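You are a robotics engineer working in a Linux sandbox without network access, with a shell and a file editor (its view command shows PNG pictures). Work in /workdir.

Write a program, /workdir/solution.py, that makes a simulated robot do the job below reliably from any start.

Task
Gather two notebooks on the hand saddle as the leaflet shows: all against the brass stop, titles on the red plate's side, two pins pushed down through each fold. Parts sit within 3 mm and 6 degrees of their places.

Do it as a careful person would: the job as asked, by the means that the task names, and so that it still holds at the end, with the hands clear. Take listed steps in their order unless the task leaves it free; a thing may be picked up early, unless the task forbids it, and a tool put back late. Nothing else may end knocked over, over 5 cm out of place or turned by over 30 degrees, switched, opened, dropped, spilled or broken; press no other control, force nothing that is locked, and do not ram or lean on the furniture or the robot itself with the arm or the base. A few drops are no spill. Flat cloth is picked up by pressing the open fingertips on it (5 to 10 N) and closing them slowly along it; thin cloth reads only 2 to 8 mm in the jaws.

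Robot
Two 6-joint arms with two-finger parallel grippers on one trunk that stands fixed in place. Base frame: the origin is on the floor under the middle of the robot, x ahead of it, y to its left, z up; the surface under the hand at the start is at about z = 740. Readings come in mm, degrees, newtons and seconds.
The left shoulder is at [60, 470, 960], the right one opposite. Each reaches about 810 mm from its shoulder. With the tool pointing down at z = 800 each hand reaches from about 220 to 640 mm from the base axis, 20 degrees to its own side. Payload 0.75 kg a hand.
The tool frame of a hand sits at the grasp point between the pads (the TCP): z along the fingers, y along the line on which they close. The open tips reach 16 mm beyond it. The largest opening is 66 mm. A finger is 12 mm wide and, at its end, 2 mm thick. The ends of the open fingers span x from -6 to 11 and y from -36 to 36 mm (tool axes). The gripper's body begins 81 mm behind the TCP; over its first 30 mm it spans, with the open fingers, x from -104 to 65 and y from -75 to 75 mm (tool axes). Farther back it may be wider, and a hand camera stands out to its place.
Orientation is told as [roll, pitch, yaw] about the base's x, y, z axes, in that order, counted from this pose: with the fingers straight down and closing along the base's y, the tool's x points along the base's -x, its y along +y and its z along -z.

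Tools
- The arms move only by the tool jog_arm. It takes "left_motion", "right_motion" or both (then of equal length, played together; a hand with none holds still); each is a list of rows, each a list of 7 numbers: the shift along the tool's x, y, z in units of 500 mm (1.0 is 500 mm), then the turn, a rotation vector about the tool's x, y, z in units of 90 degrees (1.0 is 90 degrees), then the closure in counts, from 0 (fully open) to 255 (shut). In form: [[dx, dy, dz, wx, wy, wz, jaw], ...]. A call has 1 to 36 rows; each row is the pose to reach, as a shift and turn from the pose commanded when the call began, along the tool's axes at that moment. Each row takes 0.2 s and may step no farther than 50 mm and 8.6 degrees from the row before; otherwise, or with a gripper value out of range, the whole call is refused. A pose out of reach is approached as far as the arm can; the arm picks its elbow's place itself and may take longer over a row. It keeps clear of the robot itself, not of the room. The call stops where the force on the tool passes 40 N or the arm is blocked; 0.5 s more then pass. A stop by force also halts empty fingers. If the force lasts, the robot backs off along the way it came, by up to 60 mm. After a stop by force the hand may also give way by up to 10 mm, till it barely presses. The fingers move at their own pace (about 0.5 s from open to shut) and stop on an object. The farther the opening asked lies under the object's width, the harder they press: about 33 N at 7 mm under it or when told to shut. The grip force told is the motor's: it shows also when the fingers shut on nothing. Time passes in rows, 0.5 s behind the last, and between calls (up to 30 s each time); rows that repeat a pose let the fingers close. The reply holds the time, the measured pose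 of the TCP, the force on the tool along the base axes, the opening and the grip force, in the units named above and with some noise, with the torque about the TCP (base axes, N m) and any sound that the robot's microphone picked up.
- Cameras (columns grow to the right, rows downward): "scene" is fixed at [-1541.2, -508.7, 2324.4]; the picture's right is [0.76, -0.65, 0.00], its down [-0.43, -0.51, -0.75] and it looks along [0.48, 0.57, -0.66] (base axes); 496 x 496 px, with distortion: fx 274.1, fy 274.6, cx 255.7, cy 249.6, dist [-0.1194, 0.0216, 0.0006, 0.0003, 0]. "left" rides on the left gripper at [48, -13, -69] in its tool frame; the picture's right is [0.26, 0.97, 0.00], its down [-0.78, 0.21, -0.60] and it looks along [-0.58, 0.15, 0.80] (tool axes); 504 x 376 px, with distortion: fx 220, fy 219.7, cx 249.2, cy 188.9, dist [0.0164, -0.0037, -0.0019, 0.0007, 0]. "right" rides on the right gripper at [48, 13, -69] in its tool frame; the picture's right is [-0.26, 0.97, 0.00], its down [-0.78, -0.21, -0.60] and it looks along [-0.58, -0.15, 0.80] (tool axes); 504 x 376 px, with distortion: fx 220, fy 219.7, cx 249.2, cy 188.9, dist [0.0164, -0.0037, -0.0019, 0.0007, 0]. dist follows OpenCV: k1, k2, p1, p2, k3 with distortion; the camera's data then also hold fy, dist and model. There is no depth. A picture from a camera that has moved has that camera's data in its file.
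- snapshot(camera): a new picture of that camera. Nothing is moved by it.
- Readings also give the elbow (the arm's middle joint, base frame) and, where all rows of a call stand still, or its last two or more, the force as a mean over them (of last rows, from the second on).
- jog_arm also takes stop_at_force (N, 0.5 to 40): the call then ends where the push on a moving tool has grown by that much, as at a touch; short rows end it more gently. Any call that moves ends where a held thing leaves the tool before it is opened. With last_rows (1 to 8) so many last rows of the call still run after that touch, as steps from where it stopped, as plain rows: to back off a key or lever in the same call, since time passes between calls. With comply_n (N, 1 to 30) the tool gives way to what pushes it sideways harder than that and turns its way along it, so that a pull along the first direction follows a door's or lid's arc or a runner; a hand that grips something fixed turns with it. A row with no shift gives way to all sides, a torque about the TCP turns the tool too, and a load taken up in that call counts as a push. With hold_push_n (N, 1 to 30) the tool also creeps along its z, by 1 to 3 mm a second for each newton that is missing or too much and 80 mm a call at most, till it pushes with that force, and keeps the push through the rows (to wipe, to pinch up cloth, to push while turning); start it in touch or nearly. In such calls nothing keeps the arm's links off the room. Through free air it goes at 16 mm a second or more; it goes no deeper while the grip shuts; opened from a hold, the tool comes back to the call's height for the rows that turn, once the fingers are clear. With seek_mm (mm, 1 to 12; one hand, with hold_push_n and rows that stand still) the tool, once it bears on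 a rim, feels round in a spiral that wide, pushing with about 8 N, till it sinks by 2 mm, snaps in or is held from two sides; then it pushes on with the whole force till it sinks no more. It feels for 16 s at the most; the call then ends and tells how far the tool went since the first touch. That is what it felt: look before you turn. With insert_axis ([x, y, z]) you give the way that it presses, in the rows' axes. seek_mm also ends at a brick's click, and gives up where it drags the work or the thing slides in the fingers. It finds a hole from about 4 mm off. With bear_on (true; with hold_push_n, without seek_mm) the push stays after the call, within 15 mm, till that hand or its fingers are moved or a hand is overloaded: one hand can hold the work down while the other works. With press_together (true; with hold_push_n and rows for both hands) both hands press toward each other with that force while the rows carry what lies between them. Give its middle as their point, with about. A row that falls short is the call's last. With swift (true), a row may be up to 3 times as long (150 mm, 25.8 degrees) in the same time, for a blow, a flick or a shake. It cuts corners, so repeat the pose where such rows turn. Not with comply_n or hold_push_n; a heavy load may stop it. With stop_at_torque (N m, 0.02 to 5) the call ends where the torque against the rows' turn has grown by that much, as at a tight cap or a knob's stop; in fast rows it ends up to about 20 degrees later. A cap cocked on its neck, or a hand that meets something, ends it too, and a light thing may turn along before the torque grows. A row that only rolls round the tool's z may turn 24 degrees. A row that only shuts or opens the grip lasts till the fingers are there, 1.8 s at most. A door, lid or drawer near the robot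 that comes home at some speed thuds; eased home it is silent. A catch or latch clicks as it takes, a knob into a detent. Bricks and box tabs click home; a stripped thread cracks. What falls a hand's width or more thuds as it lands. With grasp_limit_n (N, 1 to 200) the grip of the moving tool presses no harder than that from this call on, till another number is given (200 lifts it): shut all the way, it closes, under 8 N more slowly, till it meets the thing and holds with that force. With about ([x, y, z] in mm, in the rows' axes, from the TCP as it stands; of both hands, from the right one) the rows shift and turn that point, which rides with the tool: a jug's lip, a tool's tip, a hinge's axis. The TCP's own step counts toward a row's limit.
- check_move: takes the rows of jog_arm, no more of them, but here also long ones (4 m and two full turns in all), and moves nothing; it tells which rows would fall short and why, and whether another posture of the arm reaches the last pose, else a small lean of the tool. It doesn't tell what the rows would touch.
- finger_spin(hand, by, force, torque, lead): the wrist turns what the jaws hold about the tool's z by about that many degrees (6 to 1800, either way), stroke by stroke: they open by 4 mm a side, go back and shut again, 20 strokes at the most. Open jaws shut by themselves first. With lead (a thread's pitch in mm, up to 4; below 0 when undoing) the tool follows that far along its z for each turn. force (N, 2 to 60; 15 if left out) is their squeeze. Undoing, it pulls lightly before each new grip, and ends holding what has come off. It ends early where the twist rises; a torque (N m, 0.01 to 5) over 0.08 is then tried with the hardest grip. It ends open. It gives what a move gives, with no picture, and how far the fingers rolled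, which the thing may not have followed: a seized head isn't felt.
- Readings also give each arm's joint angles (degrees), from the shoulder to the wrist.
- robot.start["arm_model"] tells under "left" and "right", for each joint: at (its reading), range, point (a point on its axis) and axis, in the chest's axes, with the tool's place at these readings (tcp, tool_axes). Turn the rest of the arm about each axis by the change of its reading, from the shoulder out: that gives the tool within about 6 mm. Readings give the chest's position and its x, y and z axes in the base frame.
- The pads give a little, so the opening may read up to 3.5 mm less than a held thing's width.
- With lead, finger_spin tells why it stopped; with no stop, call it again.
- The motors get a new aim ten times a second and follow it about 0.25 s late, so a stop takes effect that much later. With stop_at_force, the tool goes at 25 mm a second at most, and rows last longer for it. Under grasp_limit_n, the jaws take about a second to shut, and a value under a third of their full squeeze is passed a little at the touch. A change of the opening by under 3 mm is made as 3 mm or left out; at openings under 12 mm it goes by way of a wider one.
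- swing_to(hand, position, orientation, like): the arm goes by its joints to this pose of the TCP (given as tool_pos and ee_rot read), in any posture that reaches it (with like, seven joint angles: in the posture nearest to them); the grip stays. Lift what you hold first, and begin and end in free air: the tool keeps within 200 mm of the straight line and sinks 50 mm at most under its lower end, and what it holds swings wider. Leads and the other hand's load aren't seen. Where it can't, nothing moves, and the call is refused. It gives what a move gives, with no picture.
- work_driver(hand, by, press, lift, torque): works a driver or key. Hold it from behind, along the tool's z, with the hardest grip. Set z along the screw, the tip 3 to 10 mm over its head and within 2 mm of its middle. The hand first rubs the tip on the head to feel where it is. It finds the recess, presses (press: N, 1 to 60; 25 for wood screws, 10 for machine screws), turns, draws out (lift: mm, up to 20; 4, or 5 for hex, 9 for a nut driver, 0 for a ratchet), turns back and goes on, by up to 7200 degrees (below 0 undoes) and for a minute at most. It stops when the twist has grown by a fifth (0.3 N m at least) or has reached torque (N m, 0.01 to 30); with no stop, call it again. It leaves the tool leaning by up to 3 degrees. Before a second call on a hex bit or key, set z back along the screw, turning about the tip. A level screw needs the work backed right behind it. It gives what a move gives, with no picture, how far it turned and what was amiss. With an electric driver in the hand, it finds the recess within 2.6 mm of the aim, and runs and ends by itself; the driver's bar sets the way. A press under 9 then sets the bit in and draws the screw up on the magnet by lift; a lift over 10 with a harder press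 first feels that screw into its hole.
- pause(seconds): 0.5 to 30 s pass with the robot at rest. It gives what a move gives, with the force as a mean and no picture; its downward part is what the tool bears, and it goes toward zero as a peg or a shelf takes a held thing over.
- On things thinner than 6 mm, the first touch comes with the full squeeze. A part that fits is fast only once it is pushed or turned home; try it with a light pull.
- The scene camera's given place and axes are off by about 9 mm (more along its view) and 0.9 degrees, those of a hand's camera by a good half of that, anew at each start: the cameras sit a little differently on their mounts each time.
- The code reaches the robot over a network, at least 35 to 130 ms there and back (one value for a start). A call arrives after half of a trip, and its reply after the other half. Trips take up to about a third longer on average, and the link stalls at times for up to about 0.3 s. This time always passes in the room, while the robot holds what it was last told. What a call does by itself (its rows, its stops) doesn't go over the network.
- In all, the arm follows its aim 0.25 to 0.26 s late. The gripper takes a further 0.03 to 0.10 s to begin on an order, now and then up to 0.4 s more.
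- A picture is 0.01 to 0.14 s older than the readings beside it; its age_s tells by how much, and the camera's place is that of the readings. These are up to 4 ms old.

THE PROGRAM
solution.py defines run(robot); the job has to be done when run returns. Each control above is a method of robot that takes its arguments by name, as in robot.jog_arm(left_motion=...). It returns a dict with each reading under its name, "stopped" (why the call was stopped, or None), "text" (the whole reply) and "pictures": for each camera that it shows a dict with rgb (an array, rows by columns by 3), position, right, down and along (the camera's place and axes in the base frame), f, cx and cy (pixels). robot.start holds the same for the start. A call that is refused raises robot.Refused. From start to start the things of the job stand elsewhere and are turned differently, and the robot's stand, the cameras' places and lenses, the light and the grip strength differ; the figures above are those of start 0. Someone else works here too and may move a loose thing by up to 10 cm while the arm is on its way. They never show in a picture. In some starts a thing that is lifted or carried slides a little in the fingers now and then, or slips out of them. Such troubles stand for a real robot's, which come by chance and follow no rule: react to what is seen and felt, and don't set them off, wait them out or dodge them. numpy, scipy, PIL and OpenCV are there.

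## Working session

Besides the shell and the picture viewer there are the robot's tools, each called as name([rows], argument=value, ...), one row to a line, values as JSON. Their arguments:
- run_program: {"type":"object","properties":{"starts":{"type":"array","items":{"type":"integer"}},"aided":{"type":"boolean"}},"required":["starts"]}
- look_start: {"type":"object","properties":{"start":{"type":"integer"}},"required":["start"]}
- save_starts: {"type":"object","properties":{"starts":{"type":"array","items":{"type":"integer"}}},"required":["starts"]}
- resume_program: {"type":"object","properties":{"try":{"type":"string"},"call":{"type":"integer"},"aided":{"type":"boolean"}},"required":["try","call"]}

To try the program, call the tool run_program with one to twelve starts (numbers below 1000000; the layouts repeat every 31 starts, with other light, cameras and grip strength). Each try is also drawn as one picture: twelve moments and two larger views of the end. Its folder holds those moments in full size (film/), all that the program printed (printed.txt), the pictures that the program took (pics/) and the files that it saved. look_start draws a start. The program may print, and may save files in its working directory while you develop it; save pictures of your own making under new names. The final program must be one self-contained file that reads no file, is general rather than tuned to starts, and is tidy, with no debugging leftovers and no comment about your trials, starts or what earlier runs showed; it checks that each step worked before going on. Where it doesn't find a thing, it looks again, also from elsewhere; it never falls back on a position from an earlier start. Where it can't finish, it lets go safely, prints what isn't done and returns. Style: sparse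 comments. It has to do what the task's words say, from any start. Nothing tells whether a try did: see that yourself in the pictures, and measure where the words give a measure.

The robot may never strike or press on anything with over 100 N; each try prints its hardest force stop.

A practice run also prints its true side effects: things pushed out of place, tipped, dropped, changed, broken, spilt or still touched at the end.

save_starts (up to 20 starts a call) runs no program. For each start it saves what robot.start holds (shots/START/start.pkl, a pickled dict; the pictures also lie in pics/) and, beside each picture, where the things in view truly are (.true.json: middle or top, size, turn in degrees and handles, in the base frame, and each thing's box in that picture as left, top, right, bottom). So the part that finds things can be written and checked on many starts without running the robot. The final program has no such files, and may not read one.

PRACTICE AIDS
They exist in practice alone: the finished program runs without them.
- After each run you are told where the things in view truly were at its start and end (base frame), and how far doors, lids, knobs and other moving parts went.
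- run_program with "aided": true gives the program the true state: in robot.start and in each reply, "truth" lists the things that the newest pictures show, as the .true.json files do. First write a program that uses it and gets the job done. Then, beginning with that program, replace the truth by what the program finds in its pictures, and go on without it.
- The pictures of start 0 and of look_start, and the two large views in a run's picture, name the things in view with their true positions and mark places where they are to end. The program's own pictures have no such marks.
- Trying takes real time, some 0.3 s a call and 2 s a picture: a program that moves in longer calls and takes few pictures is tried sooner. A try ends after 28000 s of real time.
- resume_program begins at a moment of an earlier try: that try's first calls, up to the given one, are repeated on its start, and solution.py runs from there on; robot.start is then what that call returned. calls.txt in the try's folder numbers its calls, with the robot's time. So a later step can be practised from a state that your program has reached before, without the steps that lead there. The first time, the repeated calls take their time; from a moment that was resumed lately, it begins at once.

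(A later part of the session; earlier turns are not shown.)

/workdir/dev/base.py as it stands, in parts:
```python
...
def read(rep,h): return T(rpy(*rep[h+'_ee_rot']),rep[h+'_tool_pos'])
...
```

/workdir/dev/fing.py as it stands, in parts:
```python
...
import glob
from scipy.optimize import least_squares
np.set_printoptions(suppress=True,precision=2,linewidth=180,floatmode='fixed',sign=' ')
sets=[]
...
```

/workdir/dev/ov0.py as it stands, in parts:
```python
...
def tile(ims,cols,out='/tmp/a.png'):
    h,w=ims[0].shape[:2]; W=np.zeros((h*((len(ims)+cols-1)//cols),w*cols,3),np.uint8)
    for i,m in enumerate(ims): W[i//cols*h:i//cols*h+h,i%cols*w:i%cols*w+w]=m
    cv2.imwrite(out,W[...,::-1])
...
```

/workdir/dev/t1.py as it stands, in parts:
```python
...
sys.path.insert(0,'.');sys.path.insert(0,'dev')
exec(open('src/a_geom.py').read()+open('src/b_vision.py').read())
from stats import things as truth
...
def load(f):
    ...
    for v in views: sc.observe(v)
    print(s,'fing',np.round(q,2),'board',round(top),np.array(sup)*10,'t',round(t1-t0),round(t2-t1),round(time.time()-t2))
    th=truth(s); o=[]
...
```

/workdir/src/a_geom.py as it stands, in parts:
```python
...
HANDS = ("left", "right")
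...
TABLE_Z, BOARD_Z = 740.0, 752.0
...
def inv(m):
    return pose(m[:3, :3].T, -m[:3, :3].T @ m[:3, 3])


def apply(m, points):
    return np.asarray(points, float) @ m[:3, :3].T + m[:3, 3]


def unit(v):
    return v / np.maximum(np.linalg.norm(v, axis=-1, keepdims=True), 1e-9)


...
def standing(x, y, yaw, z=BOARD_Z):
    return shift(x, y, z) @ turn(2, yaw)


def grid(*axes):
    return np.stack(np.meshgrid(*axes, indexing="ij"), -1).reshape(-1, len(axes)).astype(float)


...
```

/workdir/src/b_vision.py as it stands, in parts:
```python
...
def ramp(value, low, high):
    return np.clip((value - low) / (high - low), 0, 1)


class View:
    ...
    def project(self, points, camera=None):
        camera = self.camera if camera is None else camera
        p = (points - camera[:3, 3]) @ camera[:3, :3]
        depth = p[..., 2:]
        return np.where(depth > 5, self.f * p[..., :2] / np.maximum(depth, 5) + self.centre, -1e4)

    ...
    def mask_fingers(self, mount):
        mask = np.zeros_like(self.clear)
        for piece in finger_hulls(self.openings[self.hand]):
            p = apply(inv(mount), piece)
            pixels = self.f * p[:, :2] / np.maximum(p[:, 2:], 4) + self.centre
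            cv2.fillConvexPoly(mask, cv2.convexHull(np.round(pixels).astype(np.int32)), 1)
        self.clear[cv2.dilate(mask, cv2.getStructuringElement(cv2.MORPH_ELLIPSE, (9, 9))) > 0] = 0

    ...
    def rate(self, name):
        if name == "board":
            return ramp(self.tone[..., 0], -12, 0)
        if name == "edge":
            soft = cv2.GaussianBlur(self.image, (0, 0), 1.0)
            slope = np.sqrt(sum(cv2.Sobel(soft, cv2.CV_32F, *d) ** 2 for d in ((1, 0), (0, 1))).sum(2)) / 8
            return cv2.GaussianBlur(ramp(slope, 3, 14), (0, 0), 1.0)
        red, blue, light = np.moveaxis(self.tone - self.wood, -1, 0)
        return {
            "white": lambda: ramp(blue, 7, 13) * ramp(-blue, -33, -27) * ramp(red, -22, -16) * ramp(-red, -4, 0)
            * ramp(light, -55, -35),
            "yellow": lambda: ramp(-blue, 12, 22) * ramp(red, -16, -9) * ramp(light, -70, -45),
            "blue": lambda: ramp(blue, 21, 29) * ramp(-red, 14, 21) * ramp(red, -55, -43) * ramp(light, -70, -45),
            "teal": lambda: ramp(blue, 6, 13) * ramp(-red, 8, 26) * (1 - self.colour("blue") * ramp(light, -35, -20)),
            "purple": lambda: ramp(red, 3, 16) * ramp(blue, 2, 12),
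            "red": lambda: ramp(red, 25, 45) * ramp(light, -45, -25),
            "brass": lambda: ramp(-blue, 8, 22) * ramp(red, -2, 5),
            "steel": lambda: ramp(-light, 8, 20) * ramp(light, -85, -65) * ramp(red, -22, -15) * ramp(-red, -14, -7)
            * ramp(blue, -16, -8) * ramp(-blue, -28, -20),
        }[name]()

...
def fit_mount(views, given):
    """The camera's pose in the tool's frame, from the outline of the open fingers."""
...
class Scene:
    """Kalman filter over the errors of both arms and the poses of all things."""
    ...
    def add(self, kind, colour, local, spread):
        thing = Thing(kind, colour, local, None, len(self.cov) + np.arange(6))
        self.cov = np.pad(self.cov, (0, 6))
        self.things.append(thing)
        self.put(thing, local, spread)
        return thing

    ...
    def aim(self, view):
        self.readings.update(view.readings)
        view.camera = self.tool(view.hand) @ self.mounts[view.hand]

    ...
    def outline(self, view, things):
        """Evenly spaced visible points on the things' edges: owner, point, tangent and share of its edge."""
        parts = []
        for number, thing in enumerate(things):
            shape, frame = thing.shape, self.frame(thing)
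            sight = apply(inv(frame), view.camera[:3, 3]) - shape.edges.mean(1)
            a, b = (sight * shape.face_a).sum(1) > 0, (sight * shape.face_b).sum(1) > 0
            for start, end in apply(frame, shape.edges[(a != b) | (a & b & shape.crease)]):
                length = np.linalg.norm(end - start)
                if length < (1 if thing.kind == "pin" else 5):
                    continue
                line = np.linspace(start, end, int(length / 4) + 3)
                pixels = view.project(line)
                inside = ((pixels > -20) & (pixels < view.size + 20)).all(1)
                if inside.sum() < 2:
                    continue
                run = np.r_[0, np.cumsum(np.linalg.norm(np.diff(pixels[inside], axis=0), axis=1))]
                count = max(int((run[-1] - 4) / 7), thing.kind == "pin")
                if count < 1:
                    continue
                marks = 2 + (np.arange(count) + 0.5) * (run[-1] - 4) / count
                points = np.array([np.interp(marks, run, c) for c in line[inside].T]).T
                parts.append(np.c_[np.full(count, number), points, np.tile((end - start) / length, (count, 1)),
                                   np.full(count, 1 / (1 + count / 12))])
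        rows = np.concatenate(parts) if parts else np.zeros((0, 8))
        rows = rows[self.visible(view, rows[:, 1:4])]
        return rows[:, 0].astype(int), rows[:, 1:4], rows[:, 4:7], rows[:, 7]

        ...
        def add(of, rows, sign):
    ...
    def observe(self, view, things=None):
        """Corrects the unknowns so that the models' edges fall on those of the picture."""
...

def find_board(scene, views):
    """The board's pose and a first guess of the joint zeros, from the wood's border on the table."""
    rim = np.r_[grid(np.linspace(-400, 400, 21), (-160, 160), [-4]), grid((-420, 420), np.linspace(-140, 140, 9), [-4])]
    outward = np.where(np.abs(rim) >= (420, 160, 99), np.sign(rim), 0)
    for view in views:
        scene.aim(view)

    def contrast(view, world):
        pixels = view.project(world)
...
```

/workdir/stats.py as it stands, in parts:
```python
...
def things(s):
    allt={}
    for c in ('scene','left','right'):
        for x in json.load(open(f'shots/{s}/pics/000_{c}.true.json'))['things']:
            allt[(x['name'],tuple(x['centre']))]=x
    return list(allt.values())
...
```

```bash
cd /workdir && sed -i 's/thing.kind == "pin")$/int(thing.kind == "pin"))/' src/b_vision.py && grep -n 'count = max' src/b_vision.py && OMP_NUM_THREADS=1 python3 dev/t1.py; cat dev/base.py dev/e5.py dev/ov0.py stats.py; python3 stats.py
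```

```text
237:                count = max(int((run[-1] - 4) / 7), int(thing.kind == "pin"))
12 fing [ 1.0  1.0] board 11 [ 6.0  4.8  5.5  2.5  8.6  2.7  3.8  1.2] t 2 4 1
   s1.0(4,-70,0;3;0) w1.2(0,-64,-7;-3;12) w1.0(80,-60,0;-11;4) y1.2(-20,-59,-1;1;5) y1.0(-4,-91,3;0;2) b1.2(14,-67,-5;1;7) b1.2(-3,-54,-8;-1;7) t1.2(-2,-60,-14;3;5) p0.9(8,-70,1;-2;3) r1.3(53) r1.3(42) r1.3(15) r1.2(59) b0.0(-6,-69,0;1;0)
13 fing [ 1.0  1.0] board 11 [ 5.7  7.9  6.8  6.1  9.5  9.3  8.6  5.4] t 2 4 1
   s1.5(3,-3,0;-0;0) w1.6(3,-3,0;-0;0) w1.5(3,-3,1;-0;0) y1.6(3,-3,0;0;1) y1.5(3,-3,1;-0;0) b1.6(3,-2,1;0;1) b1.5(2,-3,1;0;0) t1.4(3,-2,-1;-0;0) p1.4(3,-3,-1;-0;1) r1.3(8) r1.2(4) r1.0(5) r0.9(196) b0.0(2,-3,0;-0;0)
14 fing [ 1.0  1.0] board 17 [ 8.2  7.8  8.2  7.8  5.8  5.9  6.1  4.3] t 3 4 1
   s1.2(-1,-6,0;-1;0) w1.5(3,-4,0;-0;2) w1.4(-3,-5,2;-0;0) y1.5(-1,-5,0;0;1) y1.5(1,-3,1;8;11) b1.6(-2,-4,0;0;0) b1.5(3,-5,1;-0;1) t1.5(2,-5,1;-0;1) p1.4(-2,-5,2;1;1) r1.4(6) r1.4(55) r1.3(7) r1.3(6) b0.0(1,-5,0;-0;0)
18 fing [ 1.0  1.0] board 18 [ 9.1  8.9  8.4  9.1  9.1  7.3  6.9  8.3] t 3 4 1
   s1.5(3,-1,0;-1;0) w1.7(3,0,1;-0;0) w1.5(3,-1,2;-1;-5) y1.6(2,-1,1;-0;0) y1.5(4,-1,0;-1;1) b1.7(2,-1,0;-0;0) b1.6(4,0,1;-0;1) t1.5(3,0,0;0;0) p1.4(1,-1,-2;-1;1) r1.4(4) r1.4(3) r1.4(3) r1.3(4) b0.0(2,0,0;-0;0)
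26 fing [ 1.0  1.0] board 18 [ 8.2  7.0  7.9  6.6  8.2  6.3  5.9  6.5] t 3 4 1
   s1.1(8,-13,0;0;0) w1.6(-9,-8,2;-0;0) w1.5(17,-7,-2;-2;1) y1.4(-9,-10,-1;-1;1) y1.2(15,0,0;1;4) b1.5(-9,-8,1;-0;1) b1.4(14,-2,0;-1;1) t1.2(-11,-8,-4;-1;3) p1.2(7,-1,2;-7;5) r1.1(16) r1.0(17) r0.9(34) r0.9(16) b0.0(-12,-9,0;-0;0)
3 fing [ 1.0  1.0] board 13 [ 7.0  7.9  7.9  6.5  8.8  8.3  8.5  9.4] t 2 4 1
   s1.6(2,0,0;0;0) w1.6(3,1,0;0;0) w1.6(2,0,0;0;1) y1.6(1,1,0;0;0) y1.5(3,1,2;-2;-2) b1.6(1,0,1;0;1) b1.6(3,1,0;-0;0) t1.4(2,1,-2;-0;0) p1.3(1,0,0;0;1) r1.5(3) r1.4(1) r1.4(3) r1.4(2) b0.0(2,1,0;0;0)
4 fing [ 1.0  1.0] board 13 [ 8.5  8.0  8.9  8.6  8.3  9.0  8.8  8.1] t 2 4 1
   s1.6(-3,-1,0;-1;0) w1.6(-2,1,1;-0;0) w1.6(-3,1,0;0;-1) y1.6(-2,1,0;-0;1) y1.6(-4,0,0;-0;0) b1.6(-2,1,1;0;1) b1.6(-3,0,1;-0;0) t1.3(-3,1,0;-0;0) p1.3(-3,0,-1;0;1) r1.5(3) r1.5(4) r1.5(5) r1.4(5) b0.0(-3,0,0;-0;0)
5 fing [ 1.0  1.0] board 12 [ 7.4  7.2  6.0  7.4  4.0  5.1  3.6  3.5] t 3 4 1
   s1.3(27,40,0;5;0) w1.5(6,24,0;4;0) w1.1(-31,33,0;2;1) y1.6(0,44,4;5;1) y1.2(-41,15,-2;4;2) b1.5(0,34,2;4;0) b1.3(-21,15,-5;5;1) t1.2(7,-470,6;32;-10) p1.2(-18,26,-9;5;1) r1.1(39) r1.1(38) r1.1(39) r1.1(46) b0.0(29,33,0;4;0)
import numpy as np, cv2, pickle
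from scipy.spatial.transform import Rotation as Rot
R0=np.diag([-1.,1,-1])
def T(R=np.eye(3),p=(0,0,0)):
    M=np.eye(4); M[:3,:3]=R; M[:3,3]=p; return M
def rpy(r,p,y): return Rot.from_euler('xyz',[r,p,y],degrees=True).as_matrix()@R0
def read(rep,h): return T(rpy(*rep[h+'_ee_rot']),rep[h+'_tool_pos'])
class Bot:
    def __init__(s,robot):
        s.r=robot; s.last=robot.start; s.jaw={'left':0,'right':0}; s.log=[]
        s.cmd={h:read(s.last,h) for h in s.jaw}
    def rows(s,h,goal,jaw,mm=30,deg=7,hold=0):
        D=np.linalg.inv(s.cmd[h])@goal
        w=Rot.from_matrix(D[:3,:3]).as_rotvec(degrees=True)
        n=max(1,int(np.ceil(max(np.linalg.norm(D[:3,3])/mm,np.linalg.norm(w)/deg))))
        r=[list(D[:3,3]*k/n/500)+list(w*k/n/90)+[jaw] for k in range(1,n+1)]
        return r+[r[-1]]*hold
    def go(s,h,goal,jaw=None,mm=30,deg=7,hold=0,show=None,**kw):
        if jaw is not None: s.jaw[h]=jaw
        rows=s.rows(h,goal,s.jaw[h],mm,deg,hold)
        s.last=s.r.jog_arm(**{h+'_motion':[[float(v) for v in r] for r in rows]},**kw)
        s.cmd[h]=goal.copy()
        if show: print(s.last['text'])
        m=read(s.last,h)
        if show is not None: print(h,'goal',goal[:3,3].round(1),'err',(m[:3,3]-goal[:3,3]).round(1),Rot.from_matrix(m[:3,:3]@goal[:3,:3].T).as_rotvec(degrees=True).round(1),'F',s.last[h+'_wrist_force'],'open',s.last[h+'_opening'],s.last[h+'_finger_force'],s.last['stopped'],list(s.last.get('pictures',{})))
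        s.log.append(('go',h,goal,s.last))
        return s.last
    def snap(s,h):
        rep=s.r.snapshot(camera=h); s.log.append(('snap',h,None,rep)); return rep
    def save(s): pickle.dump([('start',None,None,dict(s.r.start))]+[(a,b,c,dict(d)) for a,b,c,d in s.log],open('log.pkl','wb'))
def rx(a): c,s=np.cos(a),np.sin(a); return np.array([[1,0,0],[0,c,-s],[0,s,c]])
def ry(a): c,s=np.cos(a),np.sin(a); return np.array([[c,0,s],[0,1,0],[-s,0,c]])
def rz(a): c,s=np.cos(a),np.sin(a); return np.array([[c,-s,0],[s,c,0],[0,0,1]])
SG={'left':-1,'right':1}
def fk(h,q):
    g=SG[h]; a=np.radians(q)
    R=rz(g*a[0])@ry(a[1]); p=np.array([60,-470*g,960.])+R@[59.55,0,300]
    R=R@ry(a[2]); p=p+R@[0,0,300]
    R=R@rz(g*a[3])@ry(a[4])@rz(g*a[5])
    return T(R,p+R@[0,0,199.75])
def ik(h,M):
    g=SG[h]; w=M[:3,3]-M[:3,2]*199.75-[60,-470*g,960]
    a0=np.arctan2(w[1],w[0]); r=np.hypot(w[0],w[1]); d=np.linalg.norm(w); L=np.hypot(59.55,300); o=np.arctan2(59.55,300)
    e=np.arccos(np.clip((d*d-L*L-9e4)/(2*L*300),-1,1))
    a1=np.arctan2(r,w[2])-np.arctan2(300*np.sin(e),L+300*np.cos(e))-o; a2=e+o
    W=(rz(a0)@ry(a1+a2)).T@M[:3,:3]
    return np.degrees([g*a0,a1,a2,g*np.arctan2(W[1,2],W[0,2]),np.arccos(W[2,2]),g*np.arctan2(W[2,1],-W[2,0])])
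def torpy(R): return [float(v) for v in Rot.from_matrix(R@R0).as_euler('xyz',degrees=True)]
def pose(p,yaw,a=0,b=0): return T(rpy(0,0,yaw)@rx(np.radians(b))@ry(np.radians(-a)),p)
def run(robot):
    b=Bot(robot); out=[]
    def sw(h,M):
        try: r=robot.swing_to(hand=h,position=[float(v) for v in M[:3,3]],orientation=torpy(M[:3,:3]),like=[float(v) for v in np.insert(ik(h,M),2,0)])
        except robot.Refused as e: print('refused',h,M[:3,3],e); return False
        b.cmd[h]=M; b.last=r; return True
    def shot(h):
        s=robot.snapshot(camera=h)
        out.append(dict(h=h,rep={k:v for k,v in b.last.items() if k not in('truth','text')},pic=s['pictures'][h],cmd=b.cmd[h].copy()))
    sw('right',pose((330,-400,1080),0))
    for h,g in (('left',1),('right',-1)):
        for M in (pose((330,300*g,1090),15*g,-10),pose((480,330*g,1080),15*g,-15),pose((400,330*g,1080),-70*g,-10),pose((370,90*g,1050),-10*g,0)):
            if sw(h,M): shot(h)
        sw(h,pose((330,400*g,1080),0))
        if robot.start['left_tool_pos'][0]<330:
          for j in (120,200,0):
            b.go(h,b.cmd[h],jaw=j,hold=3); shot(h)
    pickle.dump(out,open('views.pkl','wb'))
import pickle,sys,numpy as np,cv2
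sys.path.insert(0,'.');sys.path.insert(0,'dev')
from base import *
def tile(ims,cols,out='/tmp/a.png'):
    h,w=ims[0].shape[:2]; W=np.zeros((h*((len(ims)+cols-1)//cols),w*cols,3),np.uint8)
    for i,m in enumerate(ims): W[i//cols*h:i//cols*h+h,i%cols*w:i%cols*w+w]=m
    cv2.imwrite(out,W[...,::-1])
if __name__=='__main__':
    V=pickle.load(open('runs/007_start0/views.pkl','rb'))
    ims=[]
    for i in (0,3,5,7,8,9,10,11,12,14,15,16):
        v=V[i]; im=np.ascontiguousarray(v['pic']['rgb'][::-1,::-1]); cv2.putText(im,str(i),(5,20),0,.6,(255,255,0),2); ims.append(im)
    tile(ims,3)
import json,glob,pickle
def things(s):
    allt={}
    for c in ('scene','left','right'):
        for x in json.load(open(f'shots/{s}/pics/000_{c}.true.json'))['things']:
            allt[(x['name'],tuple(x['centre']))]=x
    return list(allt.values())
if __name__=='__main__':
  for s in range(31):
    d=pickle.load(open(f'shots/{s}/start.pkl','rb'))
    o=[]
    for x in things(s):
        if 'pin' in x['name']: continue
        n=x['name'].split()
        n=n[1][:2].upper() if n[0]=='gathering' else n[0][0]
        o.append(f"{n}{int(x['centre'][0])},{int(x['centre'][1])},{int(x['yaw'])}"+(f"/t{x['tilt']}" if x['tilt'] else ''))
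    print(s,' '.join(o))
0 SA511,14,-89 w342,332,-89 w601,-355,-39 y341,-108,42 y594,333,75 b447,303,-89 b350,-308,-89 t344,162,-89 p455,-277,-89 BO451,13,-89
1 SA541,4,105 w312,288,-80 w603,-272,71/t11 y286,-140,-92/t11 y613,280,70/t11 b441,286,-90 b323,-347,-54 t344,112,9 p441,-312,88 BO440,-4,-90
2 SA522,53,-85 w330,357,-85 w591,-233,-85 y370,-111,-85 y526,378,88 b437,336,-85 b409,-350,95 t351,164,-179 p496,-216,-99 BO462,47,-85
3 SA505,-41,-92 w343,345,-83 w609,-333,114/t11 y357,-183,-20 y615,313,-77/t11 b470,301,59 b331,-356,-92 t371,89,69 p437,-329,-92 BO445,-40,-92
4 SA497,-80,-85 w342,315,-90 w615,-347,178/t9 y325,-162,-135 y595,343,49 b448,335,113 b340,-325,-90 t370,141,-90 p461,-340,-74 BO446,-5,-90
5 SA578,67,118 w374,365,-88 w623,-238,-92 y383,-79,85 y646,410,-82/t11 b504,438,101 b361,-316,-70 t333,169,-97/t11 p513,-349,-60 BO488,48,-88
6 SA599,48,-102 w416,346,-91 w633,-271,-124 y402,-69,169 y628,352,-86 b520,315,-91 b427,-329,-96 t405,125,-14 p515,-265,-91 BO518,25,-91
7 SA509,23,-92 w353,393,99 w616,-261,-20/t8 y339,-120,-92 y610,363,-24 b461,315,-92 b321,-361,-93 t367,168,-12 p436,-304,91 BO450,25,-92
8 SA560,42,-90 w395,362,-90 w649,-304,155 y395,-108,-90 y641,305,90/t11 b500,332,-90 b370,-325,114 t395,192,-90 p493,-214,73 BO500,42,-90
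9 SA538,-16,-70 w346,304,-91 w589,-259,178 y336,-166,-91 y574,338,-142 b450,272,-91 b329,-365,-114 t302,134,102 p457,-331,-88 BO444,-18,-91
10 SA549,0,-91 w376,323,-108 w634,-295,-85/t11 y370,-143,23 y641,350,-137 b500,311,-75 b371,-352,-96 t400,135,43 p482,-288,-91 BO489,2,-91
11 SA559,39,72 w346,364,-91 w565,-273,78 y340,-106,-91 y565,309,126 b450,333,-91 b322,-315,-119 t334,205,102 p456,-251,86 BO447,43,-91
12 SA511,60,-89 w328,403,135 w576,-210,18 y351,-68,-153 y579,435,178 b556,322,-17 b336,-331,-79 t331,249,-155 p455,-231,-89 BO451,59,-89
13 SA490,19,100 w291,376,-94/t11 w581,-369,-178 y336,-141,-90 y566,256,174 b514,385,-10 b418,-373,-2 t312,208,91 p483,-240,89 BO442,9,-90
14 SA646,137,-96 w456,427,-91 w674,-274,-49 y451,-43,-91 y679,430,-95 b561,396,-91 b431,-268,121 t450,235,-71 p555,-184,-91 BO558,106,-91
15 SA543,41,-109 w321,342,-90 w590,-347,-165 y354,-108,119 y583,382,-162 b427,313,-90 b321,-387,-93 t335,143,141 p430,-267,-90 BO428,23,-90
16 SA500,7,-92 w344,331,-92 w602,-234,86/t11 y331,-139,-92 y616,267,-80/t11 b488,347,-123 b311,-399,57 t325,148,-16 p453,-333,65 BO440,8,-92
17 SA596,67,-87 w314,261,-81/t11 w602,-293,-102 y367,-144,-176 y595,411,7 b456,351,99 b359,-317,112 t460,186,-98 p489,-261,-87 BO475,29,-87
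18 SA568,19,118 w386,357,-91 w634,-251,79/t11 y378,-113,-91 y625,304,58 b490,325,-91 b375,-283,-91 t369,191,-100 p476,-367,87 BO486,35,-91
19 SA487,82,94 w325,402,-65 w617,-273,54/t9 y328,-75,-100 y553,333,-91 b448,334,-91 b315,-247,64 t358,170,-104 p470,-328,75 BO444,44,-91
20 SA501,8,-92 w350,335,-92 w571,-374,-16 y330,-135,-92 y569,375,-68 b453,300,-92 b303,-370,105 t320,153,-80 p429,-279,-92 BO441,11,-92
21 SA527,-24,-93 w358,305,51 w605,-253,173 y354,-166,-93 y581,311,-85 b481,268,-93 b363,-329,78 t369,134,-93 p533,-393,-123 BO467,-21,-93
22 SA511,68,-89 w334,435,-92 w589,-226,-48 y332,-82,68 y590,366,-157 b434,446,83 b361,-275,76 t349,207,107 p456,-223,-89 BO451,67,-89
23 SA567,68,-86 w338,384,89/t11 w609,-179,-86 y413,-93,-86 y633,312,-155 b516,439,-23 b425,-263,-86 t376,196,141 p528,-225,-86 BO507,64,-86
24 SA545,62,66 w317,384,80 w608,-295,-131 y357,-124,-103 y586,354,-103 b444,332,-88 b370,-257,-173 t320,186,117 p477,-380,-80 BO462,23,-87
25 SA509,48,-88 w333,362,-88 w604,-313,43 y329,-123,-84 y607,418,117/t11 b481,438,-83 b356,-278,-88 t339,192,-88 p460,-244,-88 BO449,46,-88
26 SA547,-29,80 w382,378,125 w616,-322,-168 y352,-119,111 y628,288,1 b548,400,160 b381,-312,-91 t388,158,-91 p487,-284,-91 BO491,6,-91
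27 SA518,49,-94 w365,331,-100 w545,-243,-94 y333,-83,-160 y606,327,110 b477,342,-94 b333,-260,-94 t380,180,179 p440,-236,-94 BO458,53,-94
28 SA501,-20,-90 w335,347,78 w566,-312,159 y352,-119,172 y620,286,-51/t8 b441,270,-90 b336,-340,-90 t333,99,-127 p441,-310,-90 BO441,-20,-90
29 SA519,15,-88 w342,328,-88 w589,-315,106 y367,-134,-167 y620,365,-14/t8 b433,346,98 b371,-362,-105 t338,137,-1 p471,-277,-88 BO460,13,-88
30 SA522,12,-91 w352,419,82 w593,-316,-54 y340,-120,-105 y590,245,-179 b468,303,-91 b327,-319,-99 t331,158,64 p447,-255,95 BO462,14,-91
```

View /tmp/a.png

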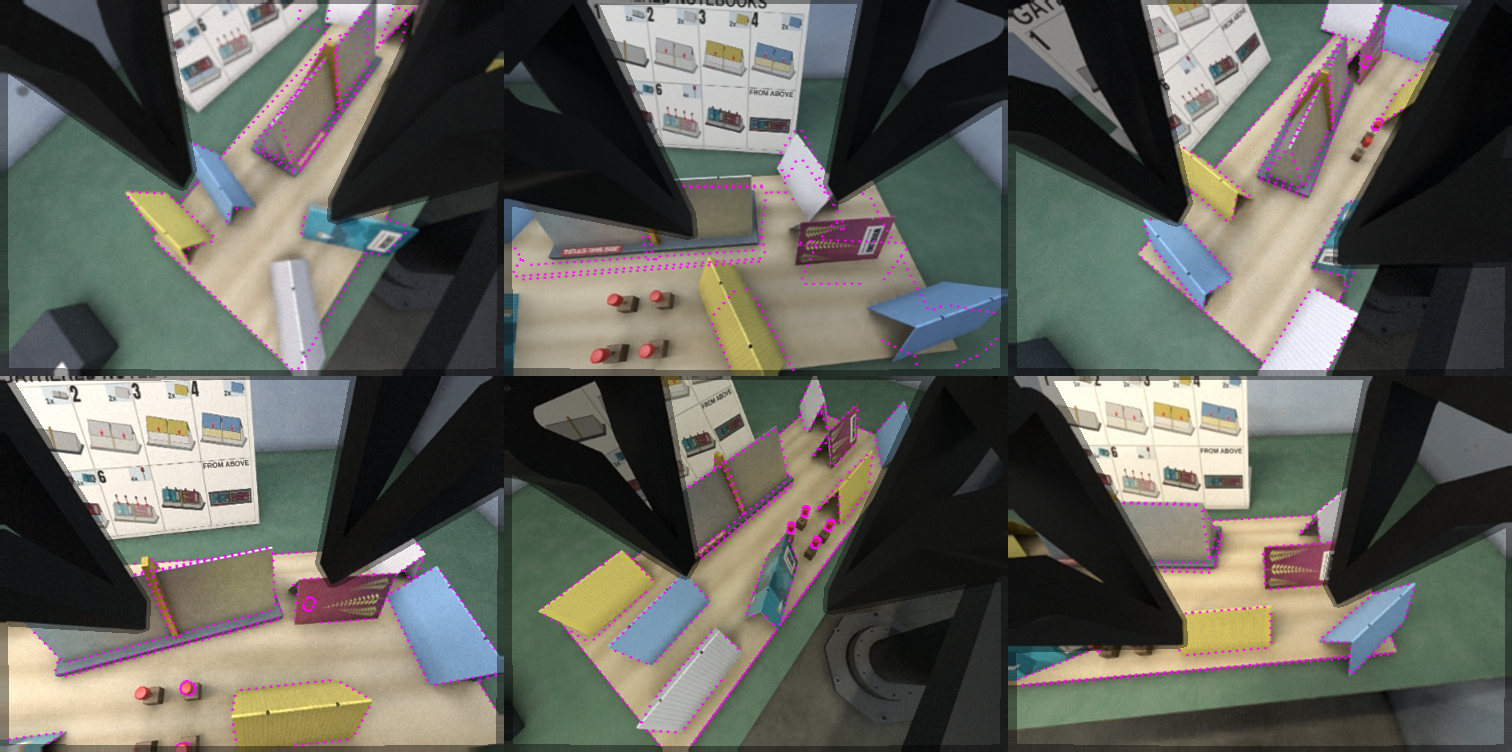

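```bash
cd /workdir && python3 - <<'E'
s=open('src/b_vision.py').read()
i=s.index('def find_board')
s=s[:i]+'''def board_border(view):
    """Rays through the pixels where wood meets the green table."""
    red, blue, light = np.moveaxis(view.tone, -1, 0)
    wood = (red > 0) & (red < 26) & (blue > -40) & (blue < -8) & (light > 450)
    table = (red < -9) & (red > -36) & (blue > -32) & (blue < -4) & (light > 370)
    wood, table = (cv2.dilate(cv2.erode((m & (view.clear > 0)).astype(np.uint8), np.ones((5, 5))), np.ones((9, 9)))
                   for m in (wood, table))
    pixels = np.argwhere(wood & table & view.clear)[::12, ::-1]
    return unit(np.c_[pixels - view.centre, np.full(len(pixels), view.f)])


def find_board(scene, views):
    """The board's pose and a first guess of the joint zeros, with the share of the border that they explain."""
    borders = [board_border(view) for view in views]
    outward = np.array([(1, 0, 0), (0, 1, 0), (-1, 0, 0), (0, -1, 0)], float)
    half = np.array([420.0, 160, 420, 160])

    def misses(x):
        for k, hand in enumerate(HANDS):
            scene.errors[hand][:6] = x[3 + 6 * k:9 + 6 * k]
        back, parts = inv(standing(*x[:3])), []
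        for view, rays in zip(views, borders):
            scene.aim(view)
            camera = back @ view.camera
            eye, rays = camera[:3, 3], rays @ camera[:3, :3].T
            ground = eye + rays * (eye[2] / np.maximum(-rays[:, 2:], 0.1))
            side = (ground @ outward.T - half).argmax(1)
            edge = outward * half[:, None] - np.outer(outward @ eye > half, (0, 0, BOARD_Z - TABLE_Z))
            planes = unit(np.cross(edge - eye, np.cross(outward, (0, 0, 1))))
            parts.append(view.f * (rays * planes[side]).sum(1))
        return np.concatenate(parts)

    def cost(x, scale):
        m = misses(x) / scale
        return np.r_[m / np.sqrt(1 + m ** 2), 0.5 * x[3:] / np.tile(scene.ARM_SPREAD[:6], 2)]

    best = None
    for place in ((470, 20), (540, 90), (430, -50)):
        x = np.r_[place, -90, np.zeros(12)]
        for scale in (40, 15, 6, 3):
            fit = least_squares(cost, x, args=(scale,), x_scale=np.r_[8, 8, np.ones(13)], max_nfev=12)
            x = fit.x
        best = fit if best is None or fit.cost < best.cost else best
        if np.mean(np.abs(misses(best.x)) < 4) > 0.7:
            break
    return standing(*best.x[:3]), np.mean(np.abs(misses(best.x)) < 4)
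'''
s=s.replace('''        if name == "board":
            return ramp(self.tone[..., 0], -12, 0)
''','')
open('src/b_vision.py','w').write(s)
s=open('src/a_geom.py').read()
s=s.replace("from scipy.spatial","from scipy.optimize import least_squares\nfrom scipy.spatial")
open('src/a_geom.py','w').write(s)
s=open('dev/t1.py').read()
s=s.replace("round(top),","round(top,2),(m[:2,3]-[x for x in truth(s) if 'board' in x['name']][0]['centre'][:2]),sc.errors['left'][:6],")
open('dev/t1.py','w').write(s)
E
OMP_NUM_THREADS=1 python3 dev/t1.py
```

```text
12 fing [ 1.0  1.0] board 0.84 [-134.8  -22.7] [ 1.6 -0.3 -0.2 -6.9  4.0  5.7] [ 7.6  8.3  8.2  6.5  9.1  8.9  7.4  8.0] t 1 4 1
   s1.6(-9,9,0;1;0) w1.6(-14,7,1;1;1) w1.5(-5,9,-1;1;0) y1.5(-8,6,1;1;0) y1.4(-14,10,1;0;1) b1.7(-4,6,1;1;0) b1.5(-12,10,-1;1;1) t1.5(-12,6,0;1;1) p1.3(-5,8,-1;1;0) r1.5(10) r1.4(9) r1.4(13) r1.4(11) b0.0(-10,8,0;1;0)
13 fing [ 1.0  1.0] board 0.92 [-125.6  -23.9] [-0.7 -0.1  0.1  0.6  0.7 -0.7] [ 6.3  7.9  6.4  6.5  9.5  9.3  8.6  5.3] t 1 4 1
   s1.5(0,5,0;0;0) w1.6(4,5,0;0;0) w1.6(-2,3,1;0;0) y1.6(2,4,1;0;0) y1.6(-1,6,-1;1;0) b1.6(4,4,1;1;0) b1.5(-3,6,0;1;1) t1.5(-1,4,-1;0;0) p1.4(3,5,-1;0;1) r1.3(4) r1.3(3) r1.3(5) r1.2(3) b0.0(0,5,0;0;0)
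14 fing [ 1.0  1.0] board 0.65 [-127.4  -23.3] [-0.0 -0.4 -0.0  1.2 -0.1  3.0] [ 8.4  7.8  8.2  7.8  5.5  6.1  7.4  5.6] t 4 3 1
   s1.4(2,-1,0;0;0) w1.6(3,0,2;0;1) w1.4(-1,-1,0;-0;0) y1.6(0,0,-1;0;1) y1.5(3,0,0;-0;1) b1.6(-1,0,1;0;0) b1.5(2,0,1;0;1) t1.6(1,0,0;0;0) p1.5(-1,-1,1;1;0) r1.4(51) r1.4(1) r1.4(1) r1.3(1) b0.0(1,0,0;0;0)
18 fing [ 1.0  1.0] board 0.77 [-124.0  -23.2] [ 0.5  0.8 -1.1 -1.4 -0.3  1.0] [ 9.0  9.0  8.4  9.1  9.1  7.3  6.9  8.3] t 2 4 1
   s1.5(5,-2,0;-1;0) w1.7(5,-1,1;-0;0) w1.5(4,-1,2;-0;-2) y1.6(4,-1,1;-0;0) y1.5(6,-1,0;-1;1) b1.7(3,-1,0;-0;0) b1.6(6,0,1;-0;1) t1.5(5,0,0;0;0) p1.4(2,-1,-2;-1;2) r1.4(6) r1.4(4) r1.3(5) r1.3(5) b0.0(4,-1,0;-0;0)
26 fing [ 1.0  1.0] board 0.81 [-128.9   28.8] [-1.3  0.6 -0.8  1.5  3.6 -2.9] [ 8.3  6.9  7.9  6.5  6.8  9.3  8.9  8.5] t 2 4 1
   s1.5(-1,8,0;1;0) w1.6(2,9,0;1;0) w1.6(-8,6,1;1;0) y1.6(-1,6,1;1;0) y1.6(-6,10,-1;1;1) b1.6(2,5,0;1;1) b1.6(-8,9,1;1;1) t1.4(-5,6,-1;1;0) p1.4(1,7,-2;1;1) r1.4(6) r1.4(8) r1.3(7) r1.3(6) b0.0(-3,7,0;1;0)
3 fing [ 1.0  1.0] board 0.8 [-67.6  24.0] [ 1.1  0.9 -1.1 -3.3 -0.8 -1.3] [ 7.0  7.9  7.9  6.5  8.8  8.4  8.5  9.4] t 1 4 1
   s1.6(4,-2,0;0;0) w1.6(5,-1,0;0;0) w1.6(3,-2,0;-0;0) y1.6(3,-1,0;0;0) y1.5(6,-1,6;-2;-9) b1.6(2,-2,-1;0;1) b1.6(5,-1,0;-0;0) t1.4(3,-1,0;-0;1) p1.3(1,-2,0;0;1) r1.5(5) r1.4(2) r1.4(2) r1.3(4) b0.0(3,-1,0;0;0)
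4 fing [ 1.0  1.0] board 0.86 [-130.6   23.6] [-0.2  0.1 -0.8  1.5  1.6 -1.2] [ 8.7  8.0  8.8  8.4  8.3  9.0  8.8  8.1] t 2 4 1
   s1.6(-3,-3,0;-1;0) w1.6(-2,-1,1;-0;0) w1.6(-4,-2,0;0;-1) y1.6(-2,-1,0;-0;1) y1.6(-4,-1,-1;-0;1) b1.6(-1,-1,1;-0;1) b1.6(-4,-2,0;-0;0) t1.3(-3,-1,-1;-0;0) p1.3(-4,-3,-1;-0;1) r1.5(5) r1.5(6) r1.5(6) r1.4(5) b0.0(-3,-2,0;-0;0)
5 fing [ 1.0  1.0] board 0.57 [-126.9   19.5] [-1.3  0.1 -0.9  3.5  1.7 -1.4] [ 7.5  7.1  6.0  7.4  7.2  5.6  4.5  7.1] t 5 4 1
   s1.5(-1,0,0;0;0) w1.6(-2,-1,0;-0;0) w1.5(1,-1,2;-1;1) y1.6(-4,0,3;2;1) y1.6(-1,-1,0;0;0) b1.6(-2,0,1;0;1) b1.4(0,-1,0;0;0) t1.6(-1,-1,-1;-0;-0) p1.4(0,-1,-1;1;1) r1.4(4) r1.3(3) r1.3(4) r1.3(3) b0.0(-1,-1,0;-0;0)
```

```bash
cd /workdir && df -h . /tmp | cat; free -g | head -2; du -sh runs; ls runs/009_start3 runs/009_start3/pics | head -30; head -5 runs/009_start3/calls.txt; python3 - <<'E'
import pickle,numpy as np
from stats import things
st=pickle.load(open('shots/0/start.pkl','rb'))
print([ (k,v['range']) if isinstance(v,dict) and 'range' in v else k for k,v in st['arm_model']['left'].items()] if isinstance(st['arm_model']['left'],dict) else st['arm_model']['left'])
print([j['range'] for j in st['arm_model']['left']['joints']] if 'joints' in st['arm_model']['left'] else '')
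print([j['range'] for j in st['arm_model']['right']['joints']] if 'joints' in st['arm_model']['left'] else '')
print(st['left_tool_pos'],st['left_ee_rot'],st['left_joint angles'],{k:v for k,v in st['pictures']['left'].items() if k!='rgb'})
print(set(x['name'] for s in range(31) for x in things(s)))
for s in (0,1,3,5,14,15,26):
  print(s,[(x['name'],x['centre'],x['size'],x['yaw']) for x in things(s) if 'board' in x['name'] or 'leaf' in x['name']])
E
```

```text
Filesystem      Size  Used Avail Use% Mounted on
/dev/vda        252G  2.1G   80G   3% /
/dev/vda        252G  2.1G   80G   3% /
               total        used        free      shared  buff/cache   available
Mem:               3           0           3           0           0           3
193M	runs
runs/009_start3:
calls.txt
film
film.png
pics
printed.txt
solution.py
views.pkl

runs/009_start3/pics:
000_left.json
000_left.png
000_right.json
000_right.png
000_scene.json
000_scene.png
003_left.json
003_left.png
006_left.json
006_left.png
008_left.json
008_left.png
010_left.json
010_left.png
014_right.json
014_right.png
016_right.json
016_right.png
018_right.json
018_right.png
1 1.5 s swing_to
2 3.5 s swing_to
3 3.6 s snapshot
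4 5.4 s swing_to
5 5.5 s snapshot
['at', 'range', 'point', 'axis', 'slides', 'tcp', 'tool_axes']


[282.4, 56.8, 1043.8] [0.7, 0.5, -0.1] [61.7, 23.5, 0.0, 60.4, 0.1, 97.0, 61.5] {'position': array([ 234.2,   42.5, 1113.1]), 'right': array([-0.2558,  0.9666,  0.0139]), 'down': array([0.7807, 0.1982, 0.5927]), 'along': array([ 0.5702,  0.1625, -0.8053]), 'f': 220.0, 'cx': 249.2, 'cy': 188.9, 'fy': 219.7, 'dist': array([ 0.0164, -0.0037, -0.0019,  0.0007,  0.    ]), 'model': 'radial', 'age_s': 0.113}
{'purple folded cover', 'gathering saddle', 'red register pin', 'teal folded cover', 'white folded section', 'yellow folded section', 'blue folded section', 'gathering board'}
0 [('gathering board', [451.0, 13.0, 757.0], [840.0, 320.0, 34.0], -89.0)]
1 [('gathering board', [440.0, -4.0, 757.0], [840.0, 320.0, 34.0], -90.0)]
3 [('gathering board', [445.0, -40.0, 757.0], [840.0, 320.0, 34.0], -92.0)]
5 [('gathering board', [488.0, 48.0, 757.0], [840.0, 320.0, 34.0], -88.0)]
14 [('gathering board', [558.0, 106.0, 757.0], [840.0, 320.0, 34.0], -91.0)]
15 [('gathering board', [428.0, 23.0, 757.0], [840.0, 320.0, 34.0], -90.0)]
26 [('gathering board', [491.0, 6.0, 757.0], [840.0, 320.0, 34.0], -91.0)]
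```

```bash
cd /workdir && python3 - <<'E'
import pickle,numpy as np
st=pickle.load(open('shots/0/start.pkl','rb'))
for h in('left','right'): print(np.array(st['arm_model'][h]['range']).tolist())
E
cat > /tmp/t.py <<'E'
exec(open('dev/t1.py').read().split("if __name__")[0])
ims=[]
for s in (14,3,26):
    s,given,views=load(f'runs/009_start{s}/views.pkl'); sc=Scene()
    for h in HANDS: sc.mounts[h],k=fit_mount([v for v in views if v.hand==h],given[h])
    for v in views: v.mask_fingers(sc.mounts[v.hand])
    m,top=find_board(sc,views); b=sc.add('board','board',m,[.03,.03,3,10,10,.1])
    for v in views: sc.observe(v)
    for v in (views[3],):
        sc.aim(v); im=v.image.astype(np.uint8).copy()
        for y,c in((260,(255,0,0)),(300,(0,255,0)),(340,(0,0,255))):
            for a in v.project(apply(b.local,grid(np.arange(-400,400,10),[y],[-12]))): cv2.circle(im,tuple(a.astype(int)),1,c,-1)
        ims.append(np.ascontiguousarray(im[::-1,::-1]))
tile(ims,3)
E
python3 /tmp/t.py
```

```text
[[-175.0, 175.0], [-104.0, 70.0], [0.0, 0.0], [2.0, 178.0], [-175.0, 175.0], [-105.0, 126.0], [-175.0, 175.0]]
[[-175.0, 175.0], [-104.0, 70.0], [0.0, 0.0], [2.0, 178.0], [-175.0, 175.0], [-105.0, 126.0], [-175.0, 175.0]]
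```

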